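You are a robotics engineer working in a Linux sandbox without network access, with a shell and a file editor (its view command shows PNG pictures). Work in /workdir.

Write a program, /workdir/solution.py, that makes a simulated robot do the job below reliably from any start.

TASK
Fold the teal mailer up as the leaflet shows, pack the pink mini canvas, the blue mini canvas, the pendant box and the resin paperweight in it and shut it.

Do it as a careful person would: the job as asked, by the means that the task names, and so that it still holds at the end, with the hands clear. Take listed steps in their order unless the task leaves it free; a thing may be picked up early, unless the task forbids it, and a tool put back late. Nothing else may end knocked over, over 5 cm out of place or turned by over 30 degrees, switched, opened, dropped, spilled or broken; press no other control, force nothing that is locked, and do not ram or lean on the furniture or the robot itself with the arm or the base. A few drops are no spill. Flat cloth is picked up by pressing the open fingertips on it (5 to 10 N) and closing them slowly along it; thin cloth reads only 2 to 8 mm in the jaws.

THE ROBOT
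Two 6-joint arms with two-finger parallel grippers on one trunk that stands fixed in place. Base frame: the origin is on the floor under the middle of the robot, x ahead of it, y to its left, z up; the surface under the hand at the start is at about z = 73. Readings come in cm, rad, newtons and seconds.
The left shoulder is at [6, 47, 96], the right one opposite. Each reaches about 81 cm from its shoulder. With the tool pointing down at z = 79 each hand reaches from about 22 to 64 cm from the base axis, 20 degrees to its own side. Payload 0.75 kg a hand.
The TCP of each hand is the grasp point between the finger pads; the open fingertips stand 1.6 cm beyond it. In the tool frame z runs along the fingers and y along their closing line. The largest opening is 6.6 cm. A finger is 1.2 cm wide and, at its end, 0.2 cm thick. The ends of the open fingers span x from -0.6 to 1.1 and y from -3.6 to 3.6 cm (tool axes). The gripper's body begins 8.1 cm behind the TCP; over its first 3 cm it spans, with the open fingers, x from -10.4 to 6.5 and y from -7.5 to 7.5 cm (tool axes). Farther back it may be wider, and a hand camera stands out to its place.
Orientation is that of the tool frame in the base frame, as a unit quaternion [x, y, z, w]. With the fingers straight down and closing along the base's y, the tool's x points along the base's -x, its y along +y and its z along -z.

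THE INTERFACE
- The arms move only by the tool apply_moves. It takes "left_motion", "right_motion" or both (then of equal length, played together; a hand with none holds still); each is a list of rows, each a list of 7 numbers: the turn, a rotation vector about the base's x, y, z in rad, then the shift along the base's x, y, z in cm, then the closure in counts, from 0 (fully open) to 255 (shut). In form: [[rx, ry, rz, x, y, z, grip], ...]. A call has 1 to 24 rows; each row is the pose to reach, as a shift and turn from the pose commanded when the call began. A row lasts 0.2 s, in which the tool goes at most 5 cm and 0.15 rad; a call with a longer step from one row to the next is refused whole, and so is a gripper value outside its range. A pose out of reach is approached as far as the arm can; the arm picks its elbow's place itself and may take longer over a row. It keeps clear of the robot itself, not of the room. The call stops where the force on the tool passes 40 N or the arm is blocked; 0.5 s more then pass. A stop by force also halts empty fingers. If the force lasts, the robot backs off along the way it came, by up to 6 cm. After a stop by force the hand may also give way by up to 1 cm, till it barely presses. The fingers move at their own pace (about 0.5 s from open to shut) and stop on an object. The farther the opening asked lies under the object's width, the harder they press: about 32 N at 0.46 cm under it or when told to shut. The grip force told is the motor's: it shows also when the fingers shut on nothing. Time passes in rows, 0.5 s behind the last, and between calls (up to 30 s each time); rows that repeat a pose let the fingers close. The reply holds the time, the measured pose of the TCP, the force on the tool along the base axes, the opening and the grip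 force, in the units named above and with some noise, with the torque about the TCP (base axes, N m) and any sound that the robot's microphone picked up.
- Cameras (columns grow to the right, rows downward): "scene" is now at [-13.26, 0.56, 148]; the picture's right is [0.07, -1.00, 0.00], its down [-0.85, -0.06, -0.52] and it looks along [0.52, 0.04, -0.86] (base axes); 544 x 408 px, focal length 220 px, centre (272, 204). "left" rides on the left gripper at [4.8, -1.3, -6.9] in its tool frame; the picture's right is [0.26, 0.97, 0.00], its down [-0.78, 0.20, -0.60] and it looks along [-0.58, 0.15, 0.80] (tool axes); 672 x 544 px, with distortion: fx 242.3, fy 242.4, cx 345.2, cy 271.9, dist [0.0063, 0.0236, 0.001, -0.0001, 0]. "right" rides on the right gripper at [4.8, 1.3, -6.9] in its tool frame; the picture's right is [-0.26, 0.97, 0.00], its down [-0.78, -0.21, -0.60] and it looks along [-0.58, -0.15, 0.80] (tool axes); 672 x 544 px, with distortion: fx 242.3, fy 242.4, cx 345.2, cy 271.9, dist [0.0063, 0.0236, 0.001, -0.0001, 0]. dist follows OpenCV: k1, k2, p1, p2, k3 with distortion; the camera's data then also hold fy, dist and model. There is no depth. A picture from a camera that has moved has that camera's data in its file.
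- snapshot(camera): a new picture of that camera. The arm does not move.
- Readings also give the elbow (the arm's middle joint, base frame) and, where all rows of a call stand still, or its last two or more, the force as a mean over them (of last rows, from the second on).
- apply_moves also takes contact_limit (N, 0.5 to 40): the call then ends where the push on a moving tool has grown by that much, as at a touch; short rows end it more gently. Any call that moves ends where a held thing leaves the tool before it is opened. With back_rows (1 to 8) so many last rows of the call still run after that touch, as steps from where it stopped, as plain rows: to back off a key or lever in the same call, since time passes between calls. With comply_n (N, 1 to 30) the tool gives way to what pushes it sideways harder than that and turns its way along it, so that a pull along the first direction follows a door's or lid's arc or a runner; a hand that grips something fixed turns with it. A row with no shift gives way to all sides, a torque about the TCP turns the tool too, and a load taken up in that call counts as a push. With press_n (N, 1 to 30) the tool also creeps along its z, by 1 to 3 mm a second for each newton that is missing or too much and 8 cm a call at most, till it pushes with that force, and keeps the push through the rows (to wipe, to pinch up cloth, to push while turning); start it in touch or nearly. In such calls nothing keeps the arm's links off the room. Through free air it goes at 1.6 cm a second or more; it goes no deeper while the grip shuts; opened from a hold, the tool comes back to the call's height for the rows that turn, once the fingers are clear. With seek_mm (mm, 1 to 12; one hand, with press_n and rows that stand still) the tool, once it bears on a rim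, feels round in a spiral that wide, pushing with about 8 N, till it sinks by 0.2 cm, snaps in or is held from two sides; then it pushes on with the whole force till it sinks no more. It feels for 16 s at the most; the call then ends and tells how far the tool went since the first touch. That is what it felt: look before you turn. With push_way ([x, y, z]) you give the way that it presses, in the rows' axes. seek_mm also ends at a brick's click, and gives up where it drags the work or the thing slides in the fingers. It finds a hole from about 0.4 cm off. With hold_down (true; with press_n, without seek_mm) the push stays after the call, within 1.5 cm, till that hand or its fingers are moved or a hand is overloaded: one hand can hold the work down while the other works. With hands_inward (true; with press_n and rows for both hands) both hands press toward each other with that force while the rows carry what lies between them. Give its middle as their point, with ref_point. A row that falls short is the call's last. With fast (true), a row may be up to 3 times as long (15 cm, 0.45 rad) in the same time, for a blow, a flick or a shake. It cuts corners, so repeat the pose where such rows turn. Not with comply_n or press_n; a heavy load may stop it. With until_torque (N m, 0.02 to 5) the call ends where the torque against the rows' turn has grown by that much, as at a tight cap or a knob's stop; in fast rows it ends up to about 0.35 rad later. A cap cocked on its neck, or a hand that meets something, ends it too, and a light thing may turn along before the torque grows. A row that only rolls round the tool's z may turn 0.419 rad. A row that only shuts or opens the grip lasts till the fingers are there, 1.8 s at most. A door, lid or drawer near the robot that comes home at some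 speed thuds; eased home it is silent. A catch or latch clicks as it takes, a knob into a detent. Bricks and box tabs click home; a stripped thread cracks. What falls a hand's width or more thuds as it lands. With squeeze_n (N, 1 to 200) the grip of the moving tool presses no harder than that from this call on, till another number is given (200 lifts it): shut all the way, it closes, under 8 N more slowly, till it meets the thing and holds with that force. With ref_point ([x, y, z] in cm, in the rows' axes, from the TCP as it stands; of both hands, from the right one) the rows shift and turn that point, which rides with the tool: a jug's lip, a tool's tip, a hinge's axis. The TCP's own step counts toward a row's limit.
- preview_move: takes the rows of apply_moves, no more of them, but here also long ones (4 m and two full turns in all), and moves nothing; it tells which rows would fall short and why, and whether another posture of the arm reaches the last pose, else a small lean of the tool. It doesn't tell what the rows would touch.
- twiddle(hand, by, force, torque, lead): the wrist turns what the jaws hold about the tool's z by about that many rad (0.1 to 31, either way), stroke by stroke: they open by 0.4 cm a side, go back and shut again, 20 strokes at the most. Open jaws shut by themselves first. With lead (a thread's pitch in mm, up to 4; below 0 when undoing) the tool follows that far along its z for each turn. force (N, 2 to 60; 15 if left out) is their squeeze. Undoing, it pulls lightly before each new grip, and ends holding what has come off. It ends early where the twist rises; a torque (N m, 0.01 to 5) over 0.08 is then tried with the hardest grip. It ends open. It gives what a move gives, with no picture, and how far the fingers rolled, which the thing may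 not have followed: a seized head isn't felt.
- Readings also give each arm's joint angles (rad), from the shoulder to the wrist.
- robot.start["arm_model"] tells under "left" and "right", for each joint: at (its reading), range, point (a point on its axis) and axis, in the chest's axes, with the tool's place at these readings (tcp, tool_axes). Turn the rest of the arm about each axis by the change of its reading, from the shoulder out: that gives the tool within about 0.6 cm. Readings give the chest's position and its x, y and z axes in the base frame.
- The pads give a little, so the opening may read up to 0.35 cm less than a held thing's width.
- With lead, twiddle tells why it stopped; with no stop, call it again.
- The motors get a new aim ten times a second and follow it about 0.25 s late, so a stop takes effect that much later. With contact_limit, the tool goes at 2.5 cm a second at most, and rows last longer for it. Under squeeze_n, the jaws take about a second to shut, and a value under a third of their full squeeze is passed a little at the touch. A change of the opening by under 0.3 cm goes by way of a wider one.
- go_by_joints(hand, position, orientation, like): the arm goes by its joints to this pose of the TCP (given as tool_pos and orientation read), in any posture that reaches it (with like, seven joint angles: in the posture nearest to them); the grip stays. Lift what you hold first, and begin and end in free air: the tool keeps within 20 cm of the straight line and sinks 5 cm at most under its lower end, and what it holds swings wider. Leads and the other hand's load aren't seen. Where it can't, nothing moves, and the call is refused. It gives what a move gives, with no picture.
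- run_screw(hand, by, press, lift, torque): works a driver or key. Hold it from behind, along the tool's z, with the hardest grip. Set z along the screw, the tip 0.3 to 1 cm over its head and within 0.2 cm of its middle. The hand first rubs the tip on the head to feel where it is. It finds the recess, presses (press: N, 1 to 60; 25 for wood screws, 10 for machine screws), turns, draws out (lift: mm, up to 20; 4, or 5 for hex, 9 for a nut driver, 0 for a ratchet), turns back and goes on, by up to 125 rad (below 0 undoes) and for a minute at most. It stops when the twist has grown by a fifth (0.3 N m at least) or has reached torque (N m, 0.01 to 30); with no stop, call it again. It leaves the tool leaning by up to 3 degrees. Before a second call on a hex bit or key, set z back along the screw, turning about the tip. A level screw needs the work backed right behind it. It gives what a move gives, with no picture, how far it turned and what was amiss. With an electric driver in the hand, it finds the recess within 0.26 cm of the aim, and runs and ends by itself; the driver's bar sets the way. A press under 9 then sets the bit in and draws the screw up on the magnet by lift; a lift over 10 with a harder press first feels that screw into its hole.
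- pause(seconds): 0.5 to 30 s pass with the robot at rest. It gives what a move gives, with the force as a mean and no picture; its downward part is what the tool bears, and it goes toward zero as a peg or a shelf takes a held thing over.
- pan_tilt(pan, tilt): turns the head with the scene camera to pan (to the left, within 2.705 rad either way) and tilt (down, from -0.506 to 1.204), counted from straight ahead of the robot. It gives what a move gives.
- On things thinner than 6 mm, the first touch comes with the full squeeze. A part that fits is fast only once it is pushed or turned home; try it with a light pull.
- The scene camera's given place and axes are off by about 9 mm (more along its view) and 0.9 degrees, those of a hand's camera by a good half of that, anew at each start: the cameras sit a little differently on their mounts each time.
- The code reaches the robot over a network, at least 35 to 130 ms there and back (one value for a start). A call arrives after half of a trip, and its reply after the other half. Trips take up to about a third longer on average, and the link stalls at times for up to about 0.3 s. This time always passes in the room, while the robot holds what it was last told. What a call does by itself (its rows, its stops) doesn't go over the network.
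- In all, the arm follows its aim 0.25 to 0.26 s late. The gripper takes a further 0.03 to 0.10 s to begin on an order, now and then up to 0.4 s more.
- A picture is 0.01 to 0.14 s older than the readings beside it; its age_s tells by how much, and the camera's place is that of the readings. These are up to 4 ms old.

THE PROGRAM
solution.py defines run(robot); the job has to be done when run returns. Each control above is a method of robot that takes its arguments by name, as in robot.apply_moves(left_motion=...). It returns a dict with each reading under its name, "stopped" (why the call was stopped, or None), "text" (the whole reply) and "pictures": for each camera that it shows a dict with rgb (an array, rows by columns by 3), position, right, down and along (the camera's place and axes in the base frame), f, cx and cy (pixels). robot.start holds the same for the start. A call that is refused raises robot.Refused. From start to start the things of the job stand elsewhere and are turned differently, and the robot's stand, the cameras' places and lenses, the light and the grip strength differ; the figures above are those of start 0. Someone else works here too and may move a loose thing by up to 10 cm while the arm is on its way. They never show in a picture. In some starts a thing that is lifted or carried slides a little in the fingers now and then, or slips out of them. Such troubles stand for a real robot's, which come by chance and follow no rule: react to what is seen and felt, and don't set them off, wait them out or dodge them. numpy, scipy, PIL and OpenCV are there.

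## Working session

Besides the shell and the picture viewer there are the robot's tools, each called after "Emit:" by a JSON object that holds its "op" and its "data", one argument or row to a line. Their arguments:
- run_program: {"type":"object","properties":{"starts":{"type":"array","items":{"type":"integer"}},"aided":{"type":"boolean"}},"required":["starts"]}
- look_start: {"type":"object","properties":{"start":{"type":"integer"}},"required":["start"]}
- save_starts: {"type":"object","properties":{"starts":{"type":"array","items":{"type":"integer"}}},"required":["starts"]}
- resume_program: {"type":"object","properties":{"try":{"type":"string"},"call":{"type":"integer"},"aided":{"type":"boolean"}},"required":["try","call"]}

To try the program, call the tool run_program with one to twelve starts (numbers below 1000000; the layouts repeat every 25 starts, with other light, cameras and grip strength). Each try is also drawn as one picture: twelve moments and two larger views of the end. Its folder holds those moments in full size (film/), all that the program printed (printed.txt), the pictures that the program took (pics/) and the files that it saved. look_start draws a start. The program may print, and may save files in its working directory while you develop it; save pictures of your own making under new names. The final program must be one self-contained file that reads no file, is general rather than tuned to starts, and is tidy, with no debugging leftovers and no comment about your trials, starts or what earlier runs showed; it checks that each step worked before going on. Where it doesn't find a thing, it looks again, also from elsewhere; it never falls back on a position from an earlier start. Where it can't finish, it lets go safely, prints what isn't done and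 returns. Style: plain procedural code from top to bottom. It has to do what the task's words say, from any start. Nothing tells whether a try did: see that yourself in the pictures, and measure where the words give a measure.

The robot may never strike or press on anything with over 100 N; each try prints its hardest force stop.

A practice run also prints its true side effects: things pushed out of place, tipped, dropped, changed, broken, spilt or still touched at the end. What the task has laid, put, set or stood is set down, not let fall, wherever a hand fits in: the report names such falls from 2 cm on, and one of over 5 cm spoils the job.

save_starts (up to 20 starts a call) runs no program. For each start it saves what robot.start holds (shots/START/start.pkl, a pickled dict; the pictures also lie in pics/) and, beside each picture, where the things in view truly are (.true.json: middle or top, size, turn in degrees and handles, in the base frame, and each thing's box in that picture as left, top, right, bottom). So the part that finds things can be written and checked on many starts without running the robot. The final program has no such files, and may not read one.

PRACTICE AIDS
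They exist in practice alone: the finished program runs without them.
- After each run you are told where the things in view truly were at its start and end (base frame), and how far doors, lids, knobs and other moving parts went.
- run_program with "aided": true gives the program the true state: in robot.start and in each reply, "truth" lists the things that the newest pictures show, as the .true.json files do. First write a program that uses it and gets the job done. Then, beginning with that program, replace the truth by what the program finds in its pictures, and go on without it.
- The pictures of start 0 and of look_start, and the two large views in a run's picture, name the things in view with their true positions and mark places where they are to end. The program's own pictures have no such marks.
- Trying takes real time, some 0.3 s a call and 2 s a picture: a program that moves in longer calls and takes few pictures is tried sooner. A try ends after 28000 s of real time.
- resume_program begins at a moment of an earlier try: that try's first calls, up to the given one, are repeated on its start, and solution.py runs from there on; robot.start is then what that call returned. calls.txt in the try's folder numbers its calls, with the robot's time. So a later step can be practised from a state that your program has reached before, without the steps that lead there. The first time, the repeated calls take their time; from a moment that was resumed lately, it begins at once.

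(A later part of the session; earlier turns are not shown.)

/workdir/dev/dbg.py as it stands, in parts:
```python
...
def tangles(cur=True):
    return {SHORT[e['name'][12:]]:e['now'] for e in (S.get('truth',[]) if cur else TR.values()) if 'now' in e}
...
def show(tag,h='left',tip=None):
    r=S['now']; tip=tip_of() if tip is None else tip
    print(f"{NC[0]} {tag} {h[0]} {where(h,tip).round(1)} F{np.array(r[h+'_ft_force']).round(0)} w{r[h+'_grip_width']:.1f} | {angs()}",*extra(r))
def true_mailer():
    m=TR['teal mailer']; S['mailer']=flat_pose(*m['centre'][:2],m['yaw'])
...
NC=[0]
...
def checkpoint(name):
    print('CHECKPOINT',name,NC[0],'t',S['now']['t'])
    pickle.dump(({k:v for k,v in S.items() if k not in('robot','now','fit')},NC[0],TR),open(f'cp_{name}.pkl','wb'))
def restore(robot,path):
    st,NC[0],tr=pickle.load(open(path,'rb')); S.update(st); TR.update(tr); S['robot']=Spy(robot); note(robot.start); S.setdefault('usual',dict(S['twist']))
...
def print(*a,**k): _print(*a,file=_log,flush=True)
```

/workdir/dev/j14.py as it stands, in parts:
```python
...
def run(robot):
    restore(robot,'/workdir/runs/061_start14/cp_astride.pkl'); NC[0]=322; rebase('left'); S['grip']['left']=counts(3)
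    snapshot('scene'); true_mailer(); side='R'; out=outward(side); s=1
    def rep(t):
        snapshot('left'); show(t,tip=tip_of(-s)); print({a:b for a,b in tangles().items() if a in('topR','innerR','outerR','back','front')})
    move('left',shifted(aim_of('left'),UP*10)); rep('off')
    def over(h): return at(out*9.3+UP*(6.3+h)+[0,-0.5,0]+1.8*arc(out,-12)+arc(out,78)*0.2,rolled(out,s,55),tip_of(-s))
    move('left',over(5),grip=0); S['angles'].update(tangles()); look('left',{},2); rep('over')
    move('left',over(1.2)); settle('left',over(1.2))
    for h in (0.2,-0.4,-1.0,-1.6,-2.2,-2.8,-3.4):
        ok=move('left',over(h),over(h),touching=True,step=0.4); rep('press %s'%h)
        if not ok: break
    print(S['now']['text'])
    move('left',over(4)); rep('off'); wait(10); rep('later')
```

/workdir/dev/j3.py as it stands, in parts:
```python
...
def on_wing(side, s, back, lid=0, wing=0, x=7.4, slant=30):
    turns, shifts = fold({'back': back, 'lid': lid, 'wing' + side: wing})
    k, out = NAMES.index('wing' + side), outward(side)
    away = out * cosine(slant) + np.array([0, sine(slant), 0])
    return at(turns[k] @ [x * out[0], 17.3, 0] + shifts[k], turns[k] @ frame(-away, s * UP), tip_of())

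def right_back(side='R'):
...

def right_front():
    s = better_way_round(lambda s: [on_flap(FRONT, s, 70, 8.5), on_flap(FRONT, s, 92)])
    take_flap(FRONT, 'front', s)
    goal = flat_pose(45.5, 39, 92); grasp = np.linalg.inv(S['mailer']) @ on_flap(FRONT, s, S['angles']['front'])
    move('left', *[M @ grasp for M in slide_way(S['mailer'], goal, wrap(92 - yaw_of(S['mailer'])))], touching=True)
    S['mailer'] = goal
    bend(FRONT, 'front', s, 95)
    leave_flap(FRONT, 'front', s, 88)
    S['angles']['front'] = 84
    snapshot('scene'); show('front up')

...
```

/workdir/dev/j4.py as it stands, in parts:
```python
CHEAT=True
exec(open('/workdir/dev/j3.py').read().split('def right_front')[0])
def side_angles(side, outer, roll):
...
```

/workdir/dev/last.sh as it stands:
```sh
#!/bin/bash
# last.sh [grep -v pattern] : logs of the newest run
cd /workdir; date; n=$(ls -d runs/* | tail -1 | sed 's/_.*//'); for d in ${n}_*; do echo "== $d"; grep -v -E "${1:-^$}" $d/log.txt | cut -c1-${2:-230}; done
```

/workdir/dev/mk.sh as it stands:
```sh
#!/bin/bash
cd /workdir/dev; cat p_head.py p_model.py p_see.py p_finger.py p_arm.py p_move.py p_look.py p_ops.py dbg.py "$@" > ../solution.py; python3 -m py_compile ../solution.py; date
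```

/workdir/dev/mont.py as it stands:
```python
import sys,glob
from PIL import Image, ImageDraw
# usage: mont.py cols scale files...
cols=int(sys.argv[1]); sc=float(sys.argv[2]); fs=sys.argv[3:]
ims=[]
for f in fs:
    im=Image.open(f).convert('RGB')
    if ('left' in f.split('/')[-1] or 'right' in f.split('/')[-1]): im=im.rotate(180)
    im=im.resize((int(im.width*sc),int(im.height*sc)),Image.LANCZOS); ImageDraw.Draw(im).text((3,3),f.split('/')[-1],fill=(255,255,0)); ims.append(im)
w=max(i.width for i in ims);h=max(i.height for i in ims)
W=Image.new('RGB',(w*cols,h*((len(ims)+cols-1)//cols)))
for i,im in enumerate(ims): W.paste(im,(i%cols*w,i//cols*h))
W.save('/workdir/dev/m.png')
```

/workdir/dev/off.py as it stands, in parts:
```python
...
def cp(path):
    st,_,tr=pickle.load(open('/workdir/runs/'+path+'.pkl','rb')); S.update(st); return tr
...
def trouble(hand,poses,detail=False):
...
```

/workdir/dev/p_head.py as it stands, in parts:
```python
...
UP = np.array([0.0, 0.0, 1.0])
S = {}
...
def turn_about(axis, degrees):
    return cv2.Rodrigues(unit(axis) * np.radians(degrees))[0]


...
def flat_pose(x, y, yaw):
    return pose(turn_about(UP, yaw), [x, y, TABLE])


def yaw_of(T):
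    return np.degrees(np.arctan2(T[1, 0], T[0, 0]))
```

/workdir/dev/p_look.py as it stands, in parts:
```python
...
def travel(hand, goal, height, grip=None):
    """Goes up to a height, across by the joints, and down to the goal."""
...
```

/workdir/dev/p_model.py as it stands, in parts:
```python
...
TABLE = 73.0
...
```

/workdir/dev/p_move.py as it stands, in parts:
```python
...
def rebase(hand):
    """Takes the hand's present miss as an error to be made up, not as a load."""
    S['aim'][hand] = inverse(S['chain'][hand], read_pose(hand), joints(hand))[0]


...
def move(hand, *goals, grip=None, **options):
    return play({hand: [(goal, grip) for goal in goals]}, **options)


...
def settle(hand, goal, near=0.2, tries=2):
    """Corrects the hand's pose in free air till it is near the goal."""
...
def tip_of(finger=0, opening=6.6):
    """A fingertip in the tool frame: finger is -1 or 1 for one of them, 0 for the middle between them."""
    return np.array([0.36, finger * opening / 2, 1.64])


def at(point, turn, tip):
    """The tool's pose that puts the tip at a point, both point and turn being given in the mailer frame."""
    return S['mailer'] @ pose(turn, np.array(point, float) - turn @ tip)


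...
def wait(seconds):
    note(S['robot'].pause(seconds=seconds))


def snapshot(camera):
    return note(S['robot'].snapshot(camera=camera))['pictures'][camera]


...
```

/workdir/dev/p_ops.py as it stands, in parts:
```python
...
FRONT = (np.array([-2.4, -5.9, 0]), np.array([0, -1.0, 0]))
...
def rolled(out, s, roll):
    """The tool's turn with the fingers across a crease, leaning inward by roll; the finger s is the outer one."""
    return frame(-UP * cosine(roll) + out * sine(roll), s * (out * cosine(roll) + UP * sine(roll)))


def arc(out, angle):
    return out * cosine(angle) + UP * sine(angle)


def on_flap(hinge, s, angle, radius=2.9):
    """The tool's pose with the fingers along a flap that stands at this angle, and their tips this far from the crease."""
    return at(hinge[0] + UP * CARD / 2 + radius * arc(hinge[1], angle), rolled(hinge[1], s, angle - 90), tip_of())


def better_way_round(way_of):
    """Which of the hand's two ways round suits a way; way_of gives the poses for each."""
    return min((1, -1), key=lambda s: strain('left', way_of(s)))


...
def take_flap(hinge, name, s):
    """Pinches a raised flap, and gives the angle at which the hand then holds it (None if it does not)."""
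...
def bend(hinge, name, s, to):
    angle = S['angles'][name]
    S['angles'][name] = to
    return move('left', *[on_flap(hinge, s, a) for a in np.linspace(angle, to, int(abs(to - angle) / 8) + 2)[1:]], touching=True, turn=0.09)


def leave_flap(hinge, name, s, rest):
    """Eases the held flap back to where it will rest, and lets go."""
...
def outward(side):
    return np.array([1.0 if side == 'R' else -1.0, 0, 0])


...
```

```bash
/workdir/dev/last.sh '^$' 360; tail -25 /workdir/runs/062_start14/calls.txt | cut -c1-250
```

```text
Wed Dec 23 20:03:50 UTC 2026
== runs/063_start14
325 off l [ 6.7  4.  10.3] F[-2. -1. -7.] w3.0 | [48.0, 37.3, 73.1] y96 t0 back=83 bearR=90 fearR=90 front=83 innerR=109 outerR=90 topR=70
{'topR': 69.6, 'innerR': 108.9, 'outerR': 89.8, 'back': 83.0, 'front': 83.0}
327 look0 l FAIL 16/51 err [0. 0.] 0.0  0.1s
329 over l [11.  -0.3 10.9] F[ 4. -1.  5.] w6.6 | [48.0, 37.3, 73.1] y96 t0 back=83 fearL=78 front=83 innerR=109 outerR=90 topR=70
{'topR': 69.6, 'innerR': 108.9, 'outerR': 89.8, 'front': 83.0, 'back': 83.0}
333 press 0.2 l [11.1 -0.8  6.7] F[-9.  1.  9.] w6.5 | [48.1, 37.4, 73.1] y96 t0 back=83 bearL=75 fearL=78 front=83 innerR=109 outerR=90 topR=70
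{'topR': 69.6, 'outerR': 89.8, 'innerR': 108.8, 'front': 83.0, 'back': 83.0}
335 press -0.4 l [11.1 -0.9  6.5] F[-16.   3.  18.] w6.3 | [48.1, 37.4, 73.1] y96 t0 back=83 bearL=75 fearL=78 front=83 innerR=109 outerR=90 topR=70
{'topR': 69.8, 'outerR': 89.8, 'innerR': 108.6, 'front': 83.0, 'back': 83.0}
337 press -1.0 l [11.1 -1.1  6.5] F[-15.   3.  23.] w6.2 | [48.3, 37.4, 73.1] y96 t0 back=83 bearL=75 fearL=78 front=83 innerR=108 outerR=90 topR=70
{'topR': 69.9, 'outerR': 89.8, 'innerR': 108.4, 'front': 83.0, 'back': 83.0}
339 press -1.6 l [11.1 -1.1  6.5] F[-18.   2.  29.] w6.1 | [48.3, 37.4, 73.1] y96 t0 back=83 bearL=75 fearL=78 front=83 innerR=108 outerR=90 topR=70
{'topR': 70.1, 'outerR': 89.8, 'innerR': 108.2, 'front': 83.0, 'back': 83.0}
  STOP stopped in row 3 (left hand): the force on the tool passed its limit at 40 N (the readings are from after the 
341 press -2.2 l [11.1 -1.1  6.5] F[-2.  0.  6.] w6.2 | [48.3, 37.4, 73.2] y96 t0 back=83 bearL=75 fearL=78 front=83 innerR=108 outerR=90 topR=70 stopped in row 3 (left hand): the force on the tool passed its limit at 40 N (the readings are from after the stop); the commanded pose is now the measured one
{'topR': 69.9, 'outerR': 89.7, 'innerR': 108.3, 'front': 83.0, 'back': 83.0}
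t: 629.7
left_tool_pos: [48.24, 48.99, 83.0]
left_orientation: [-0.051, 0.867, 0.495, -0.01]
left_ft_force: [-2.0, 0.2, 6.5]
left_torque: [-0.65, -0.12, -0.11]
left_grip_width: 6.24
left_grip_force: 0.1
left_joint angles: [0.333, 0.742, 0.0, 1.6, -0.915, 1.464, 0.887]
left_elbow: [29.3, 38.9, 114.11]
right_tool_pos: [34.99, -5.91, 99.4]
right_orientation: [0.0, 1.0, -0.005, -0.004]
right_ft_force: [-0.3, -0.1, -0.2]
right_torque: [0.0, 0.01, 0.01]
right_grip_width: 6.6
right_grip_force: 0.0
right_joint angles: [0.956, 0.541, 0.0, 1.005, 0.002, 1.609, 0.955]
right_elbow: [17.88, -30.2, 118.61]
left joints allow a turn about the tool's z of: [3.84, -2.094]
chest position: [-0.02, -0.0, 96.01]
chest axes: [[1.0, 0.0, 0.0002], [0.0, 1.0, 0.0002], [-0.0002, -0.0002, 1.0]]
head pan, tilt: [0.45, 0.949]
stops so far: 5, the hardest at 40 N
stopped in row 3 (left hand): the force on the tool passed its limit at 40 N (the readings are from after the stop); the commanded pose is now the measured one
343 off l [11.  -0.6  9.8] F[13. -4. -6.] w6.6 | [48.3, 37.4, 73.1] y96 t0 back=83 fearL=78 front=83 innerR=109 outerR=90 topR=70
{'topR': 69.7, 'innerR': 108.6, 'outerR': 89.8, 'back': 83.0, 'front': 83.0}
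345 later l [11.1 -0.5 10. ] F[ 6. -1. -5.] w6.6 | [48.3, 37.4, 73.1] y96 t0 back=83 fearL=78 front=83 innerR=109 outerR=90 topR=70
{'topR': 69.7, 'innerR': 108.6, 'outerR': 89.8, 'back': 83.0, 'front': 83.0}
298 593.2 s snapshot
299 595.1 s apply_moves
300 595.2 s snapshot
301 596.8 s apply_moves
302 596.9 s snapshot
303 598.6 s apply_moves
304 598.7 s snapshot
305 600.4 s apply_moves
306 600.5 s snapshot
307 601.6 s apply_moves
308 601.7 s snapshot
309 603.7 s apply_moves
310 603.8 s snapshot
311 606.4 s apply_moves
312 606.5 s snapshot
313 607.8 s apply_moves
314 607.9 s snapshot
315 610.5 s apply_moves
316 610.6 s snapshot
317 612.9 s apply_moves
318 613.0 s snapshot
319 615.2 s apply_moves
320 615.3 s snapshot
321 617.1 s apply_moves
322 617.1 s snapshot
```

```bash
cd /workdir; grep -rhi -E "thud|click|sound|heard" runs/*/log.txt runs/*/printed.txt runs/*/calls.txt | cut -c1-330 | head; cat runs/063_start14/printed.txt | head -20; P=runs/063_start14/pics; ls $P | grep png | tr '\n' ' '; F=($(ls $P/*left.png)); python3 dev/mont.py 2 1.0 ${F[0]} ${F[-1]}
```

```text
63 deep l [-11.9  25.8  31.8] F[8. 6. 5.] w0.0 | [36.8, 58.0, 73.2] y-55 t0 front=21 heard: thud
371_left.png 372_scene.png 374_left.png 376_left.png 377_scene.png 378_left.png 382_left.png 384_left.png 386_left.png 388_left.png 390_left.png 392_left.png 394_left.png 
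```

View /workdir/dev/m.png

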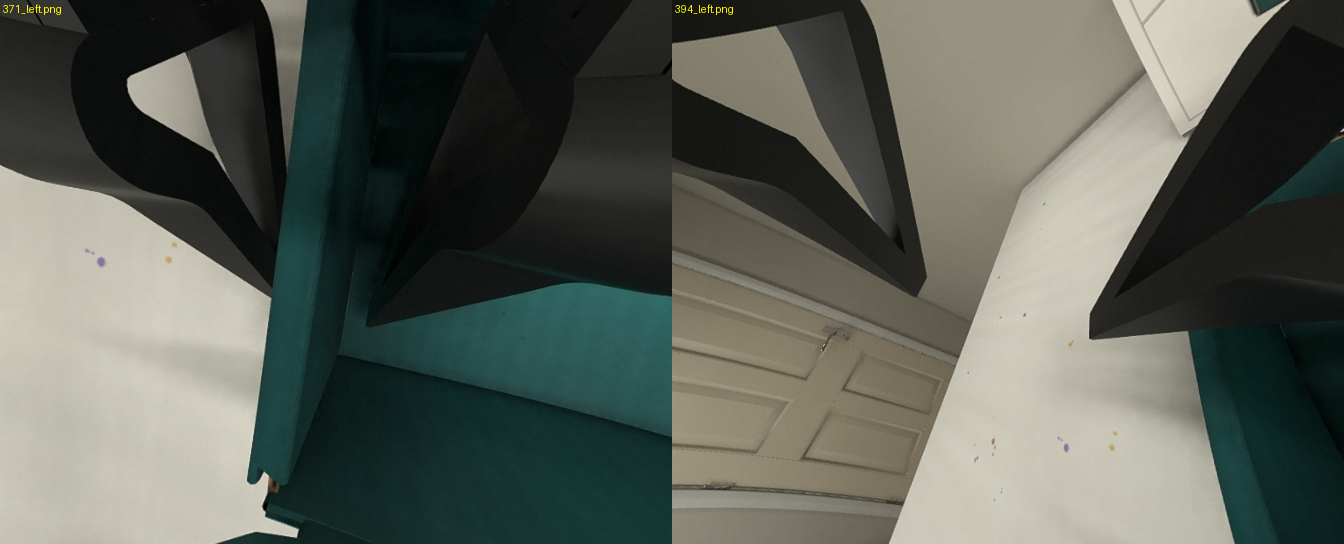

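```bash
cd /workdir/dev; cat > j15.py <<'E'
CHEAT=True
exec(open('/workdir/dev/j3.py').read().split('def right_front')[0])
_n2=note
def note(r):
    if 'heard' in r.get('text',''): print('   HEARD',NC[0],[l for l in r['text'].split('\n') if 'heard' in l])
    return _n2(r)
def run(robot):
    restore(robot,'/workdir/runs/061_start14/cp_astride.pkl'); NC[0]=345; rebase('left'); S['grip']['left']=0
    snapshot('scene'); true_mailer(); side='R'; out=outward(side); s=1; S['angles'].update(tangles())
    def rep(t):
        snapshot('scene'); show(t,tip=tip_of(-s)); print({a:b for a,b in tangles().items() if a in('topR','innerR','outerR','back','front')})
    f = better_way_round(lambda s: [on_flap(FRONT, s, 70, 8.5), on_flap(FRONT, s, 92)])
    take_flap(FRONT, 'front', f)
    bend(FRONT, 'front', f, 95); rep('front 95')
    leave_flap(FRONT, 'front', f, 90); rep('front left')
    right_back(); rep('back')
    checkpoint('up2')
    true_mailer(); S['angles'].update(tangles())
    def over(h): return at(out*9.3+UP*(6.3+h)+[0,-0.5,0]+1.8*arc(out,-12)+arc(out,78)*0.2,rolled(out,s,55),tip_of(-s))
    travel('left',over(5),TABLE+22,grip=0)
    move('left',over(1.2)); settle('left',over(1.2))
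    for h in (0.0,-0.8,-1.6):
        ok=move('left',over(h),over(h),touching=True,step=0.4); rep('press %s'%h)
        if not ok: break
    move('left',over(4)); rep('off'); wait(10); rep('later')
E
./mk.sh j15.py
```

```text
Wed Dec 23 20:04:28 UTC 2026
```

Emit:
{"op": "resume_program", "data": {
  "try": "063_start14",
  "call": 345,
  "aided": true
}}

```text
start 14: the program ran to its end; ended at 702 s after 40 calls; force stops 2, the hardest at 40 N; side effects: none; picture: runs/064_start14/film.png
truly, at the start (base frame, cm): teal mailer middle [38.6, 31.0, 73.1], turned -27.0 degrees; pink mini canvas middle [28.1, -7.0, 74.9], turned -15.0 degrees; teal mailer inside top [38.8, 31.3, 73.3], turned -27.0 degrees; blue mini canvas middle [36.0, -9.1, 74.9], turned -22.0 degrees; pendant box middle [31.6, 3.4, 75.0], turned -25.0 degrees; resin paperweight middle [39.5, 1.3, 75.0], turned -19.0 degrees; order board middle [33.8, -2.6, 73.5], turned -19.0 degrees; teal mailer left outer wall middle [27.3, 36.8, 73.1], turned to -0.0 degrees (shut 90.0, open 0.0); teal mailer back wall middle [42.6, 38.8, 73.1], turned to -0.0 degrees (shut 90.0, open 0.0); teal mailer front wall middle [34.6, 23.2, 73.1], turned to 0.0 degrees (shut 90.0, open 0.0); teal mailer left wall top middle [24.4, 38.3, 73.1], turned to -0.0 degrees (shut 90.0, open 0.0); teal mailer left back ear middle [31.8, 44.2, 73.1], turned to 0.0 degrees (shut 90.0, open 0.0); teal mailer left front ear middle [23.9, 28.8, 73.1], turned to -0.0 degrees (shut 90.0, open 0.0); teal mailer left inner wall middle [21.6, 39.7, 73.1], turned to 0.0 degrees (shut 90.0, open 0.0); teal mailer right outer wall middle [50.0, 25.2, 73.1], turned to -0.0 degrees (shut 90.0, open 0.0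); teal mailer lid middle [46.6, 46.5, 73.1], turned to -0.0 degrees (shut 90.0, open 0.0)
truly, at the end (base frame, cm): teal mailer middle [48.9, 37.6, 73.1], turned 95.0 degrees; pink mini canvas middle [28.1, -7.0, 74.9], turned -15.0 degrees; teal mailer inside top [48.5, 37.5, 73.3], turned 95.0 degrees; blue mini canvas middle [36.0, -9.1, 74.9], turned -22.0 degrees; pendant box middle [31.6, 3.4, 75.0], turned -25.0 degrees; resin paperweight middle [39.5, 1.3, 75.0], turned -19.0 degrees; teal mailer right inner wall middle [47.9, 48.0, 79.4], turned to 69.5 degrees (shut 90.0, open 0.0); teal mailer right wall top middle [47.7, 50.7, 78.2], turned to 39.4 degrees (shut 90.0, open 0.0); teal mailer right lid wing middle [39.6, 47.6, 84.6], turned to 0.4 degrees (shut 90.0, open 0.0); teal mailer right outer wall middle [47.8, 49.1, 75.5], turned to 54.3 degrees (shut 90.0, open 0.0); teal mailer right back ear middle [44.0, 47.0, 76.4], turned to 82.1 degrees (shut 90.0, open 0.0); teal mailer right front ear middle [51.6, 47.7, 76.2], turned to 82.6 degrees (shut 90.0, open 0.0); teal mailer lid middle [40.6, 36.8, 84.4], turned to 1.0 degrees (shut 90.0, open 0.0); teal mailer back wall middle [42.4, 37.0, 76.0], turned to 77.4 degrees (shut 90.0, open 0.0); teal mailer front wall middle [55.1, 38.1, 76.0], turned to 83.7 degrees (shut 90.0, open 0.0); teal mailer tuck flap middle [38.9, 36.6, 92.5], turned to 0.1 degrees (shut 90.0, open 0.0)
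truly, parts that move: teal mailer left outer wall turns from 90 (shut) to 0 (open) degrees: -0 at the start, -0 to 22.1 on the way, 12.8 at the end; teal mailer back wall turns from 90 (shut) to 0 (open) degrees: -0 at the start, -0 to 92.3 on the way, 77.4 at the end; teal mailer front wall turns from 90 (shut) to 0 (open) degrees: 0 at the start, 0 to 92.2 on the way, 83.7 at the end; teal mailer left wall top turns from 90 (shut) to 0 (open) degrees: -0 at the start, -0 to 0.4 on the way, 0.4 at the end; teal mailer left back ear turns from 90 (shut) to 0 (open) degrees: 0 at the start, 0 to 74.6 on the way, 74.6 at the end; teal mailer left front ear turns from 90 (shut) to 0 (open) degrees: -0 at the start, -0 to 78.4 on the way, 77.5 at the end; teal mailer left inner wall turns from 90 (shut) to 0 (open) degrees: 0 at the start, 0 to 0.3 on the way, 0.2 at the end; teal mailer right outer wall turns from 90 (shut) to 0 (open) degrees: -0 at the start, -0 to 89.8 on the way, 54.3 at the end
```

```bash
/workdir/dev/last.sh '^$' 360
```

```text
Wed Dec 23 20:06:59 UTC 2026
== runs/064_start14
349 look0 l ok 60/160 err [-0.11 -1.44] -0.7 front=83(83) 0.1s
352 taken l [-2.4 -6.2  3. ] F[19. -6. -0.] w0.2 | [48.3, 37.4, 73.2] y96 t0 back=78 bearL=75 fearL=78 front=85 outerL=22
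354 front 95 l [-2.5 -2.6  3.2] F[15. -4. -4.] w0.2 | [48.1, 37.5, 73.4] y97 t2 back=76 bearL=75 fearL=77 front=92
{'front': 92.2, 'back': 76.4}
358 front left l [-2.3 -2.6  9. ] F[-2.  0. -8.] w4.0 | [48.1, 37.3, 73.1] y97 t0 back=75 bearL=75 fearL=78 front=84 outerL=13
{'front': 84.2, 'back': 75.2}
361 look1 l ok 73/194 err [-0.74  0.6 ] -2.1 lid=3(0) back=75(75) 0.1s
364 wing taken l [ 7.3  9.  11.2] F[2. 2. 6.] w0.2 | [48.4, 37.2, 73.2] y95 t0 back=75 bearR=82 fearR=82 front=84 innerR=68 outerR=53 topR=45
366 back up l [ 7.5  4.6 11.5] F[-12.  -3.   9.] w0.2 | [48.7, 37.2, 73.3] y96 t1 back=92 bearR=88 fearR=82 front=84 innerR=67 lid=6 outerR=53 topR=45
370 left it l [16.9  7.6 11.5] F[-8. -8.  4.] w6.6 | [48.6, 37.4, 73.1] y96 t0 back=77 bearR=82 fearR=82 front=84 innerR=67 outerR=53 topR=45
371 back l [16.9  4.3 11.9] F[-8. -8.  4.] w6.6 | [48.6, 37.4, 73.1] y96 t0 back=77 bearR=82 fearR=82 front=84 innerR=67 outerR=53 topR=45
{'topR': 45.0, 'innerR': 67.4, 'outerR': 52.6, 'back': 77.4, 'front': 84.1}
CHECKPOINT up2 371 t 675.6
377 press 0.0 l [11.  -0.7  7.1] F[-3. -5. 20.] w6.3 | [48.8, 37.5, 73.1] y96 t0 back=78 bearR=86 fearR=83 front=84 innerR=75 outerR=55 topR=40
{'innerR': 74.6, 'topR': 39.7, 'outerR': 54.8, 'front': 83.8, 'back': 77.6}
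379 press -0.8 l [11.1 -0.9  7. ] F[-10.  -3.  26.] w6.2 | [48.9, 37.6, 73.1] y95 t0 back=78 bearR=86 fearL=78 fearR=83 front=84 innerR=75 outerR=55 topR=40
{'innerR': 75.1, 'topR': 39.6, 'outerR': 54.6, 'front': 83.7, 'back': 78.1}
  STOP stopped in row 3 (left hand): the force on the tool passed its limit at 40 N (the readings are from after the 
381 press -1.6 l [11.1 -1.   7.1] F[-3.  0.  5.] w6.3 | [48.9, 37.6, 73.1] y95 t0 back=79 bearR=85 fearL=78 fearR=83 front=84 innerR=78 outerR=54 topR=38 stopped in row 3 (left hand): the force on the tool passed its limit at 40 N (the readings are from after the stop); the commanded pose is now the measured one
{'innerR': 77.5, 'topR': 37.5, 'outerR': 54.4, 'front': 83.7, 'back': 78.6}
383 off l [11.1 -0.5  9.6] F[13. -4. -7.] w6.6 | [48.9, 37.6, 73.1] y95 t0 back=77 bearR=82 fearL=78 fearR=83 front=84 innerR=70 outerR=54 topR=39
{'innerR': 69.5, 'topR': 39.4, 'outerR': 54.3, 'back': 77.4, 'front': 83.7}
385 later l [11.2 -0.3  9.9] F[ 7. -2. -6.] w6.6 | [48.9, 37.6, 73.1] y95 t0 back=77 bearR=82 fearR=83 front=84 innerR=70 outerR=54 topR=39
{'innerR': 69.5, 'topR': 39.4, 'outerR': 54.3, 'back': 77.4, 'front': 83.7}
```

```bash
cd /workdir; P=runs/064_start14/pics; ls $P | grep png | tr '\n' ' '; F=($(ls $P/*.png)); python3 dev/mont.py 3 0.9 ${F[@]:0:6}; grep -E "^3(4[5-9]|5)" runs/064_start14/calls.txt
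```

```text
396_left.png 397_scene.png 400_left.png 405_scene.png 409_scene.png 412_left.png 415_scene.png 417_scene.png 421_scene.png 422_scene.png 428_scene.png 430_scene.png 432_scene.png 434_scene.png 436_scene.png 35 49.0 s apply_moves
345 641.5 s snapshot
346 641.6 s snapshot
347 647.0 s apply_moves
348 647.8 s apply_moves
349 647.9 s snapshot
350 649.2 s apply_moves
351 650.0 s apply_moves
352 651.2 s apply_moves
353 652.6 s apply_moves
354 652.6 s snapshot
355 653.4 s apply_moves
356 655.4 s apply_moves
357 656.6 s apply_moves
358 656.7 s snapshot
359 662.3 s apply_moves
```

View /workdir/dev/m.png

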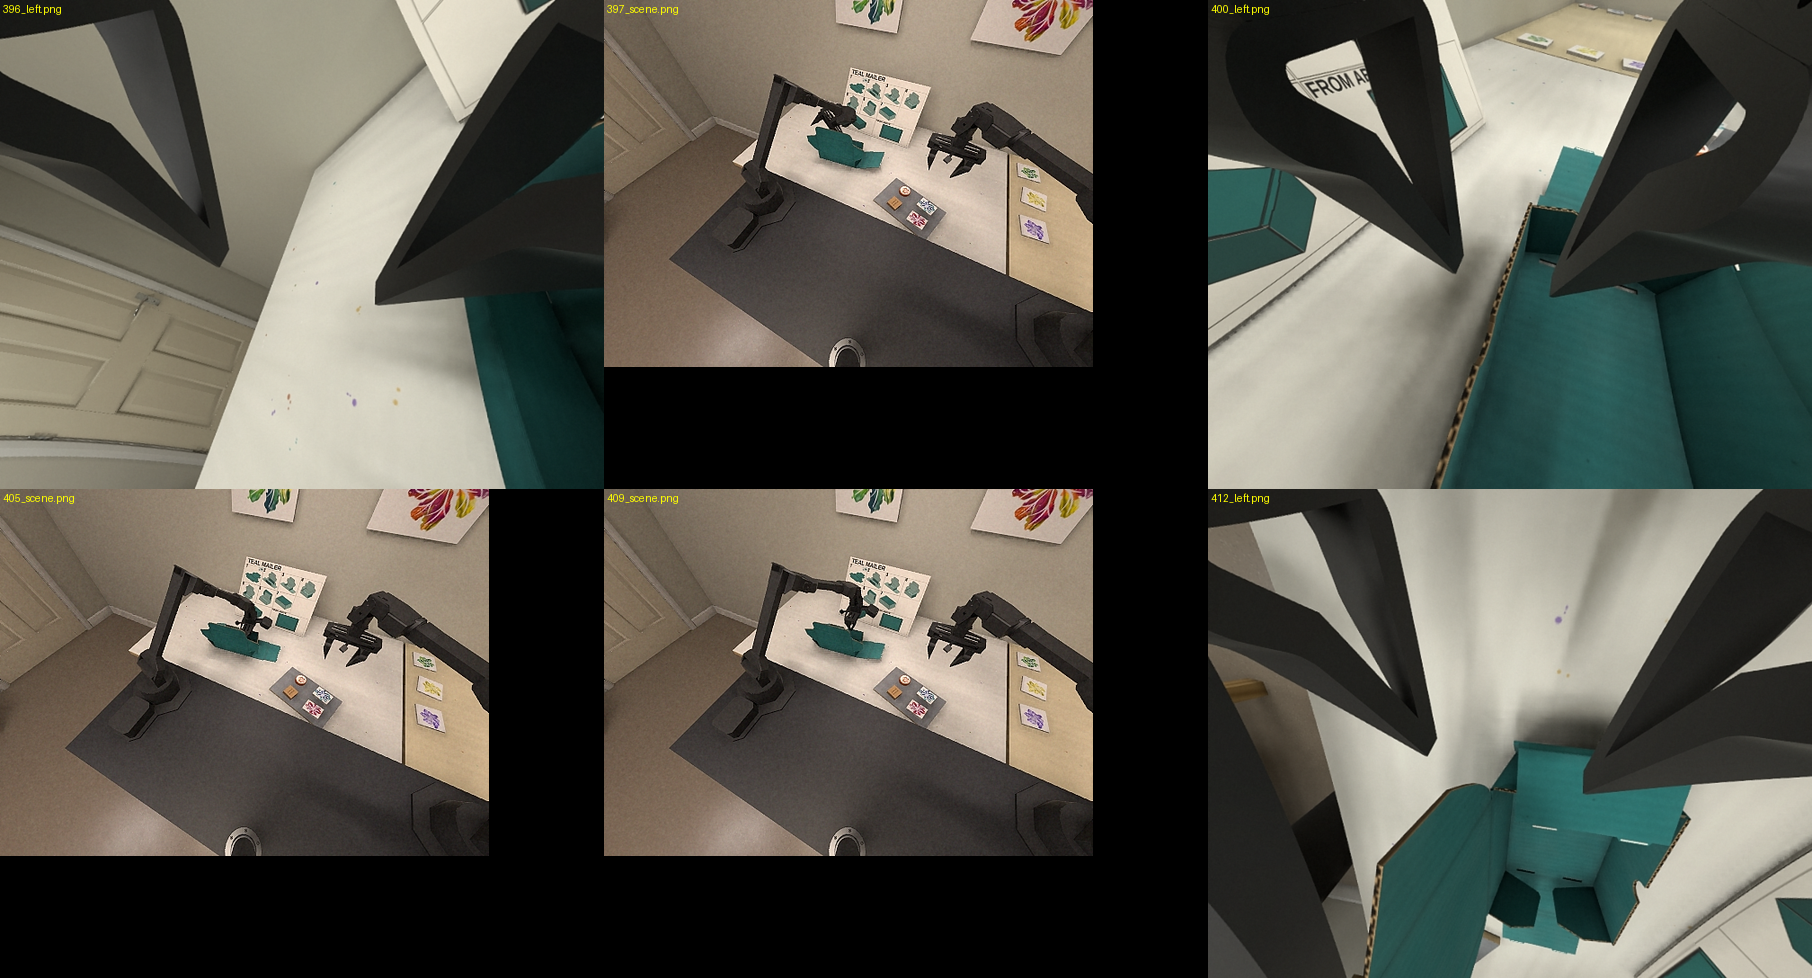

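```bash
cd /workdir; grep -o -E "^[0-9]+ [a-zA-Z0-9 ]+ [lr] .*outerL=[0-9]+" runs/04[6-9]*/log.txt runs/05*/log.txt runs/06*/log.txt | sed -E 's/\[.*outerL/ outerL/' | cut -c1-100 | awk -F/ '{print $2,$3}' | head -50; cat runs/053_start14/log.txt | cut -c1-220
```

```text
046_start14 log.txt:216 tilt L 20 l  outerL=19
046_start14 log.txt:218 tilt L 45 l  outerL=42
046_start14 log.txt:220 tilt L 68 l  outerL=63
046_start14 log.txt:223 back l  outerL=34
046_start14 log.txt:227 look1 l ok 72
046_start14 log.txt:228 end l  outerL=33
050_start14 log.txt:263 taken l  outerL=32
050_start14 log.txt:268 front up l  outerL=30
051_start14 log.txt:264 taken l  outerL=32
051_start14 log.txt:270 front up l  outerL=32
052_start14 log.txt:261 taken l  outerL=32
052_start14 log.txt:267 front up l  outerL=30
053_start14 log.txt:265 taken l  outerL=29
053_start14 log.txt:271 front up l  outerL=29
056_start14 log.txt:291 ceiling l  outerL=20
064_start14 log.txt:352 taken l  outerL=22
064_start14 log.txt:358 front left l  outerL=13
230 look0 l ok 213/324 err [ 0.14 -0.09] 0.1 outerR=31(31) 0.1s
234 taken l [12.8 -0.5  2.9] F[-10.  -6.   6.] w0.3 | [40.0, 38.9, 73.2] y91 t0 back=70 bearR=78 fearL=78 fearR=74 front=82 outerR=36
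236 outer at 98 l [ 9.5 -1.1  5. ] F[-7.  1. 14.] w0.2 | [40.3, 38.9, 73.1] y93 t0 back=70 bearR=103 fearL=78 fearR=119 front=78 outerR=95
239 outer at 54 l [12.2 -0.4  3.8] F[-14.  -4.   9.] w0.2 | [40.5, 38.9, 73.1] y94 t0 back=70 bearR=82 fearL=78 fearR=78 front=78 outerR=52
242 look1 l ok 83/154 err [-0.71  0.31] -2.6 outerR=53(52) 0.1s
247 strip taken l [13.2 -0.5  4.2] F[10.  6. -7.] w1.0 | [40.5, 38.9, 73.1] y94 t0 back=70 bearR=82 fearR=78 front=78 outerR=52
249 side at (52, 45) l [13.5 -0.5  4.6] F[0. 0. 5.] w1.1 | [40.4, 39.2, 73.1] y95 t0 back=70 bearR=82 fearR=78 front=77 innerR=14 outerR=53 topR=22
251 side at (48, 106) l [13.5 -0.6  5.2] F[-10.   2.  16.] w0.8 | [39.6, 40.3, 73.4] y89 t1 back=70 bearR=82 fearR=84 front=86 innerR=12 outerR=57 topR=81
254 side at (54, 58) l [13.4 -0.4  4.7] F[11. -2. -7.] w1.0 | [39.7, 39.7, 73.1] y88 t0 back=70 bearR=82 fearR=83 front=84 innerR=2 outerR=54 topR=53
257 look2 l ok 81/148 err [ 0.64 -0.29] 0.5 outerR=52(54) topR=52(48) innerR=-0(2) 0.1s
True
CHECKPOINT bent 257 t 533.9
258 bent l [ 9.5  0.5 12.9] F[-1.  1. -8.] w4.0 | [39.7, 39.7, 73.1] y88 t0 back=70 bearR=82 fearR=83 front=84 innerR=2 outerR=54 topR=48
261 look3 l ok 58/146 err [0.14 0.18] -0.4 front=85(84) 0.1s
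265 taken l [-2.5 -6.3  3.2] F[14. -4. -0.] w0.2 | [39.9, 39.6, 73.2] y89 t0 back=70 bearL=76 fearL=79 fearR=82 front=84 innerR=2 outerL=29 outerR=52
271 front up l [-2.6 -6.5  8.8] F[-1.  0. -8.] w4.0 | [45.4, 38.9, 73.1] y93 t0 back=70 bearL=76 fearL=79 fearR=82 front=84 innerR=2 outerL=29
274 look4 l ok 136/229 err [-1.17 -0.41] -0.7 lid=-3(-0) back=72(70) 0.1s
277 wing taken l [ 7.3  9.6 11. ] F[-8. -4.  8.] w0.2 | [45.3, 38.8, 73.2] y92 t0 back=71 bearR=82 front=84 innerR=2 outerR=51 topR=48
279 back up l [ 7.3  4.5 11.4] F[-12.  -3.  10.] w0.2 | [45.5, 38.6, 73.2] y92 t0 back=90 bearR=87 front=84 lid=8 outerR=51 topR=47 wingR=-6
283 left it l [16.7  7.6 11.3] F[-6. -8.  3.] w6.6 | [45.5, 38.6, 73.1] y92 t0 back=77 bearR=82 front=84 outerR=51 topR=47
286 look5 l ok 103/161 err [ 0.41 -0.12] -0.0 outerR=51(51) topR=47(47) innerR=3(1) 0.2s
CHECKPOINT upright 286 t 575.7
290 ceiling l [11.9 -0.1 11.5] F[-11.   4.   3.] w6.6 | [45.5, 38.6, 73.1] y92 t0 back=77 bearR=82 fearR=84 front=82 innerR=4 outerR=64 topR=67
292 ceiling l [ 8.3 -0.   9.6] F[ 7. -3. -5.] w6.6 | [45.5, 38.1, 73.1] y91 t0 back=76 bearR=90 fearR=88 front=82 innerR=6 outerR=84 topR=72
294 rolled l [8.4 0.1 6.2] F[-12.  -3.   2.] w6.6 | [46.0, 37.1, 73.1] y90 t0 back=76 bearR=87 fearL=78 front=82 innerR=4 outerR=83 topR=66
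CHECKPOINT straddle 294 t 584.9
296 112 l [ 7.7 -0.3  5.6] F[ 7. -0.  3.] w4.5 | [46.1, 36.9, 73.1] y90 t0 back=76 bearR=88 fearL=78 front=82 innerR=18 outerR=77 topR=76
298 130 l [ 7.6 -0.5  5.1] F[-7. -1. 14.] w3.9 | [46.0, 37.2, 73.1] y90 t0 back=77 bearR=87 fearL=78 front=82 innerR=83 outerR=81 topR=33
300 154 l [ 7.9 -0.6  4.6] F[ 3. -8. 25.] w3.4 | [46.1, 37.7, 73.2] y90 t0 back=78 bearR=88 fearL=78 front=82 innerR=109 outerR=85 topR=12
302 178 l [9.4 0.2 2.7] F[ 1. -2.  6.] w1.9 | [46.1, 39.0, 73.1] y94 t0 back=80 bearL=75 bearR=89 fearL=78 front=82 innerR=110 outerR=89 topR=52
CHECKPOINT astride 302 t 592.1
304 squeezed l [9.6 0.2 2.7] F[ 3. -1.  7.] w1.4 | [46.1, 39.0, 73.1] y94 t0 back=81 bearR=90 fearL=78 front=82 innerR=116 outerR=90 topR=53
305 hard l [9.7 0.2 2.7] F[0. 1. 4.] w0.8 | [46.0, 38.9, 73.1] y94 t0 back=81 bearR=90 fearL=78 front=82 innerR=122 outerR=90 topR=56
307 hard l [9.8 0.2 2.6] F[-1.  1.  7.] w0.8 | [46.0, 38.9, 73.1] y94 t0 back=82 bearR=90 fearL=78 front=82 innerR=120 outerR=90 topR=59
308 pressed l [9.8 0.2 2.6] F[-4. -0. 16.] w0.8 | [46.0, 38.9, 73.1] y94 t0 back=82 bearR=90 fearL=78 front=82 innerR=120 outerR=90 topR=60
309 pressed l [9.8 0.2 2.6] F[-4. -0. 16.] w0.8 | [46.0, 38.9, 73.1] y94 t0 back=82 bearR=90 fearL=78 front=82 innerR=119 outerR=90 topR=60
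310 pressed l [9.8 0.  2.1] F[-2. -0. 19.] w0.9 | [46.0, 38.9, 73.1] y94 t0 back=82 bearL=75 bearR=90 fearL=78 front=82 innerR=118 outerR=90 topR=61
311 pressed l [9.8 0.  2.1] F[-2. -0. 19.] w0.9 | [46.0, 38.9, 73.1] y94 t0 back=82 bearL=75 bearR=90 fearL=78 front=82 innerR=118 outerR=90 topR=61
312 pressed l [ 9.7 -0.1  1.7] F[ 1. -0. 20.] w0.9 | [46.0, 38.9, 73.1] y94 t0 back=82 bearL=75 bearR=90 fearL=78 front=82 innerR=118 outerR=90 topR=62
313 pressed l [ 9.7 -0.1  1.7] F[ 1. -0. 20.] w0.9 | [46.0, 38.9, 73.1] y94 t0 back=82 bearL=75 fearL=78 front=82 innerR=118 outerR=90 topR=62
315 open l [9.8 0.  2.6] F[-2.  0. -8.] w6.6 | [46.1, 39.3, 73.1] y94 t0 back=77 bearL=75 bearR=82 fearL=78 front=82 innerR=70 outerR=63 topR=37
318 off l [ 9.3 -0.2 11.1] F[-0.  0. -7.] w6.6 | [46.1, 38.7, 73.1] y94 t0 back=76 bearR=82 fearL=78 front=82 innerR=70 outerR=54 topR=37
```

```bash
cd /workdir/dev
cat > t18.py <<'E'
exec(open('off.py').read()); tr=cp('046_start14/cp_creased'); print(S['angles'],S['mailer'][:2,3],yaw_of(S['mailer']))
exec(open('j3.py').read().split('def right_back')[0])
def pitched(out, lean, pitch=30):
    return rolled(out, int(out[0]), lean) @ turn_about([0, 1, 0], pitch)
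for side,near,Ms in (('R','L',[(x,y,a) for x,y in ((40,28),(43,28),(40,31),(43,30),(46,28)) for a in (62,75,90)]),('L','R',[(x,y,a) for x,y in ((40,28),(43,28),(40,31),(43,30),(46,28)) for a in (-118,-105,-90)])):
  out=outward(side); s=int(out[0])
  for M in Ms:
    S['mailer']=flat_pose(*M)
    def P(x,y,z,lean,pitch,f,w): return at(out*x+[0,y,z],pitched(out,lean,pitch),np.array([-0.2,f*w/2,1.64]))
    way=[P(25,2,8,-45,20,0,0),P(24,2,1.6,-45,20,0,0),P(10,2,4.6,-45,20,0,0),P(5.6,4.2,7.7,-26,30,-s,4.6),P(7,4.2,3.5,14,30,-s,3),P(9.5,4.2,2.4,0,30,0,1),P(9.5,4.2,0.8,0,45,0,1)]
    b=trouble('left',way)
    r=[round(trouble('right',[on_wing(near,k,82,x=17,slant=sl),on_wing(near,k,82,x=9.5,slant=sl),on_wing(near,k,100,x=9.5,slant=sl)]),2) for sl in (15,30) for k in (1,-1)]
    print(side,M,round(b,2),r, on_wing(near,1,82,x=9.5)[:3,3], on_wing(near,1,82,x=9.5)[:3,0])
E
python3 t18.py
```

```text
{'fearL': np.float64(80.66938128470659), 'front': np.float64(83.33089848114354), 'lid': np.float64(-3.596928838024426), 'bearL': np.float64(84.4852612093605), 'back': np.float64(95.65708494008936), 'bearR': 66.1, 'outerL': np.float64(36.68670417459796), 'fearR': np.float64(85.9503701754365), 'wingL': 0.5, 'topL': 0.2, 'outerR': np.float64(40.0)} [40.16 39.21] 90.79562346688326
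R (40, 28, 62) 0.62 [np.float64(2.92), np.float64(3.27), np.float64(2.97), np.float64(2.99)] [28.12 21.75 84.93] [0.13 0.5  0.86]
R (40, 28, 75) 0.02 [np.float64(1.81), np.float64(1.35), np.float64(31.85), np.float64(1.42)] [29.83 19.23 84.93] [0.01 0.51 0.86]
R (40, 28, 90) 0.03 [np.float64(0.11), np.float64(0.11), np.float64(0.1), np.float64(0.09)] [32.44 16.9  84.93] [-0.12  0.5   0.86]
R (43, 28, 62) 4.18 [np.float64(2.99), np.float64(2.36), np.float64(5.32), np.float64(4.6)] [31.12 21.75 84.93] [0.13 0.5  0.86]
R (43, 28, 75) 0.03 [np.float64(0.59), np.float64(0.46), np.float64(1.2), np.float64(1.6)] [32.83 19.23 84.93] [0.01 0.51 0.86]
R (43, 28, 90) 0.03 [np.float64(0.23), np.float64(0.21), np.float64(0.27), np.float64(0.4)] [35.44 16.9  84.93] [-0.12  0.5   0.86]
R (40, 31, 62) 2.87 [np.float64(2.92), np.float64(3.27), np.float64(2.98), np.float64(2.97)] [28.12 24.75 84.93] [0.13 0.5  0.86]
R (40, 31, 75) 0.02 [np.float64(1.89), np.float64(1.35), np.float64(2.25), np.float64(1.42)] [29.83 22.23 84.93] [0.01 0.51 0.86]
R (40, 31, 90) 0.03 [np.float64(0.33), np.float64(0.31), np.float64(0.64), np.float64(0.85)] [32.44 19.9  84.93] [-0.12  0.5   0.86]
R (43, 30, 62) 6.4 [np.float64(2.02), np.float64(2.37), np.float64(2.5), np.float64(2.74)] [31.12 23.75 84.93] [0.13 0.5  0.86]
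R (43, 30, 75) 0.1 [np.float64(0.62), np.float64(0.46), np.float64(8.39), np.float64(4.38)] [32.83 21.23 84.93] [0.01 0.51 0.86]
R (43, 30, 90) 0.03 [np.float64(0.46), np.float64(0.48), np.float64(2.51), np.float64(4.41)] [35.44 18.9  84.93] [-0.12  0.5   0.86]
R (46, 28, 62) 10.86 [np.float64(5.32), np.float64(1.46), np.float64(9.91), np.float64(4.45)] [34.12 21.75 84.93] [0.13 0.5  0.86]
R (46, 28, 75) 0.43 [np.float64(0.14), np.float64(0.05), np.float64(1.11), np.float64(1.3)] [35.83 19.23 84.93] [0.01 0.51 0.86]
R (46, 28, 90) 0.03 [np.float64(0.57), np.float64(0.6), np.float64(4.15), np.float64(6.03)] [38.44 16.9  84.93] [-0.12  0.5   0.86]
L (40, 28, -118) 25.07 [np.float64(0.01), np.float64(9.25), np.float64(4.19), np.float64(0.63)] [41.71 14.93 85.55] [-0.34 -0.38 -0.86]
L (40, 28, -105) 23.24 [np.float64(0.12), np.float64(0.14), np.float64(0.09), np.float64(0.08)] [44.6  15.65 85.55] [-0.25 -0.45 -0.86]
L (40, 28, -90) 19.8 [np.float64(21.75), np.float64(7.47), np.float64(12.41), np.float64(9.59)] [47.64 17.26 85.55] [-0.12 -0.5  -0.86]
L (43, 28, -118) 0.64 [np.float64(0.02), np.float64(7.51), np.float64(4.5), np.float64(17.92)] [44.71 14.93 85.55] [-0.34 -0.38 -0.86]
L (43, 28, -105) 0.44 [np.float64(0.36), np.float64(0.35), np.float64(1.01), np.float64(0.82)] [47.6  15.65 85.55] [-0.25 -0.45 -0.86]
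L (43, 28, -90) 22.97 [np.float64(26.79), np.float64(26.83), np.float64(7.33), np.float64(5.76)] [50.64 17.26 85.55] [-0.12 -0.5  -0.86]
L (40, 31, -118) 7.71 [np.float64(0.02), np.float64(3.9), np.float64(5.64), np.float64(5.8)] [41.71 17.93 85.55] [-0.34 -0.38 -0.86]
L (40, 31, -105) 20.04 [np.float64(0.45), np.float64(0.45), np.float64(4.22), np.float64(2.14)] [44.6  18.65 85.55] [-0.25 -0.45 -0.86]
L (40, 31, -90) 14.67 [np.float64(27.28), np.float64(27.29), np.float64(6.14), np.float64(4.48)] [47.64 20.26 85.55] [-0.12 -0.5  -0.86]
L (43, 30, -118) 0.57 [np.float64(0.02), np.float64(8.99), np.float64(4.96), np.float64(11.66)] [44.71 16.93 85.55] [-0.34 -0.38 -0.86]
L (43, 30, -105) 0.35 [np.float64(3.11), np.float64(3.23), np.float64(17.4), np.float64(5.29)] [47.6  17.65 85.55] [-0.25 -0.45 -0.86]
L (43, 30, -90) 2.64 [np.float64(8.28), np.float64(8.23), np.float64(18.6), np.float64(18.28)] [50.64 19.26 85.55] [-0.12 -0.5  -0.86]
L (46, 28, -118) 0.81 [np.float64(4.36), np.float64(5.13), np.float64(4.47), np.float64(9.51)] [47.71 14.93 85.55] [-0.34 -0.38 -0.86]
L (46, 28, -105) 0.91 [np.float64(5.45), np.float64(5.45), np.float64(18.61), np.float64(17.97)] [50.6  15.65 85.55] [-0.25 -0.45 -0.86]
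L (46, 28, -90) 1.6 [np.float64(15.79), np.float64(7.51), np.float64(7.54), np.float64(6.13)] [53.64 17.26 85.55] [-0.12 -0.5  -0.86]
```

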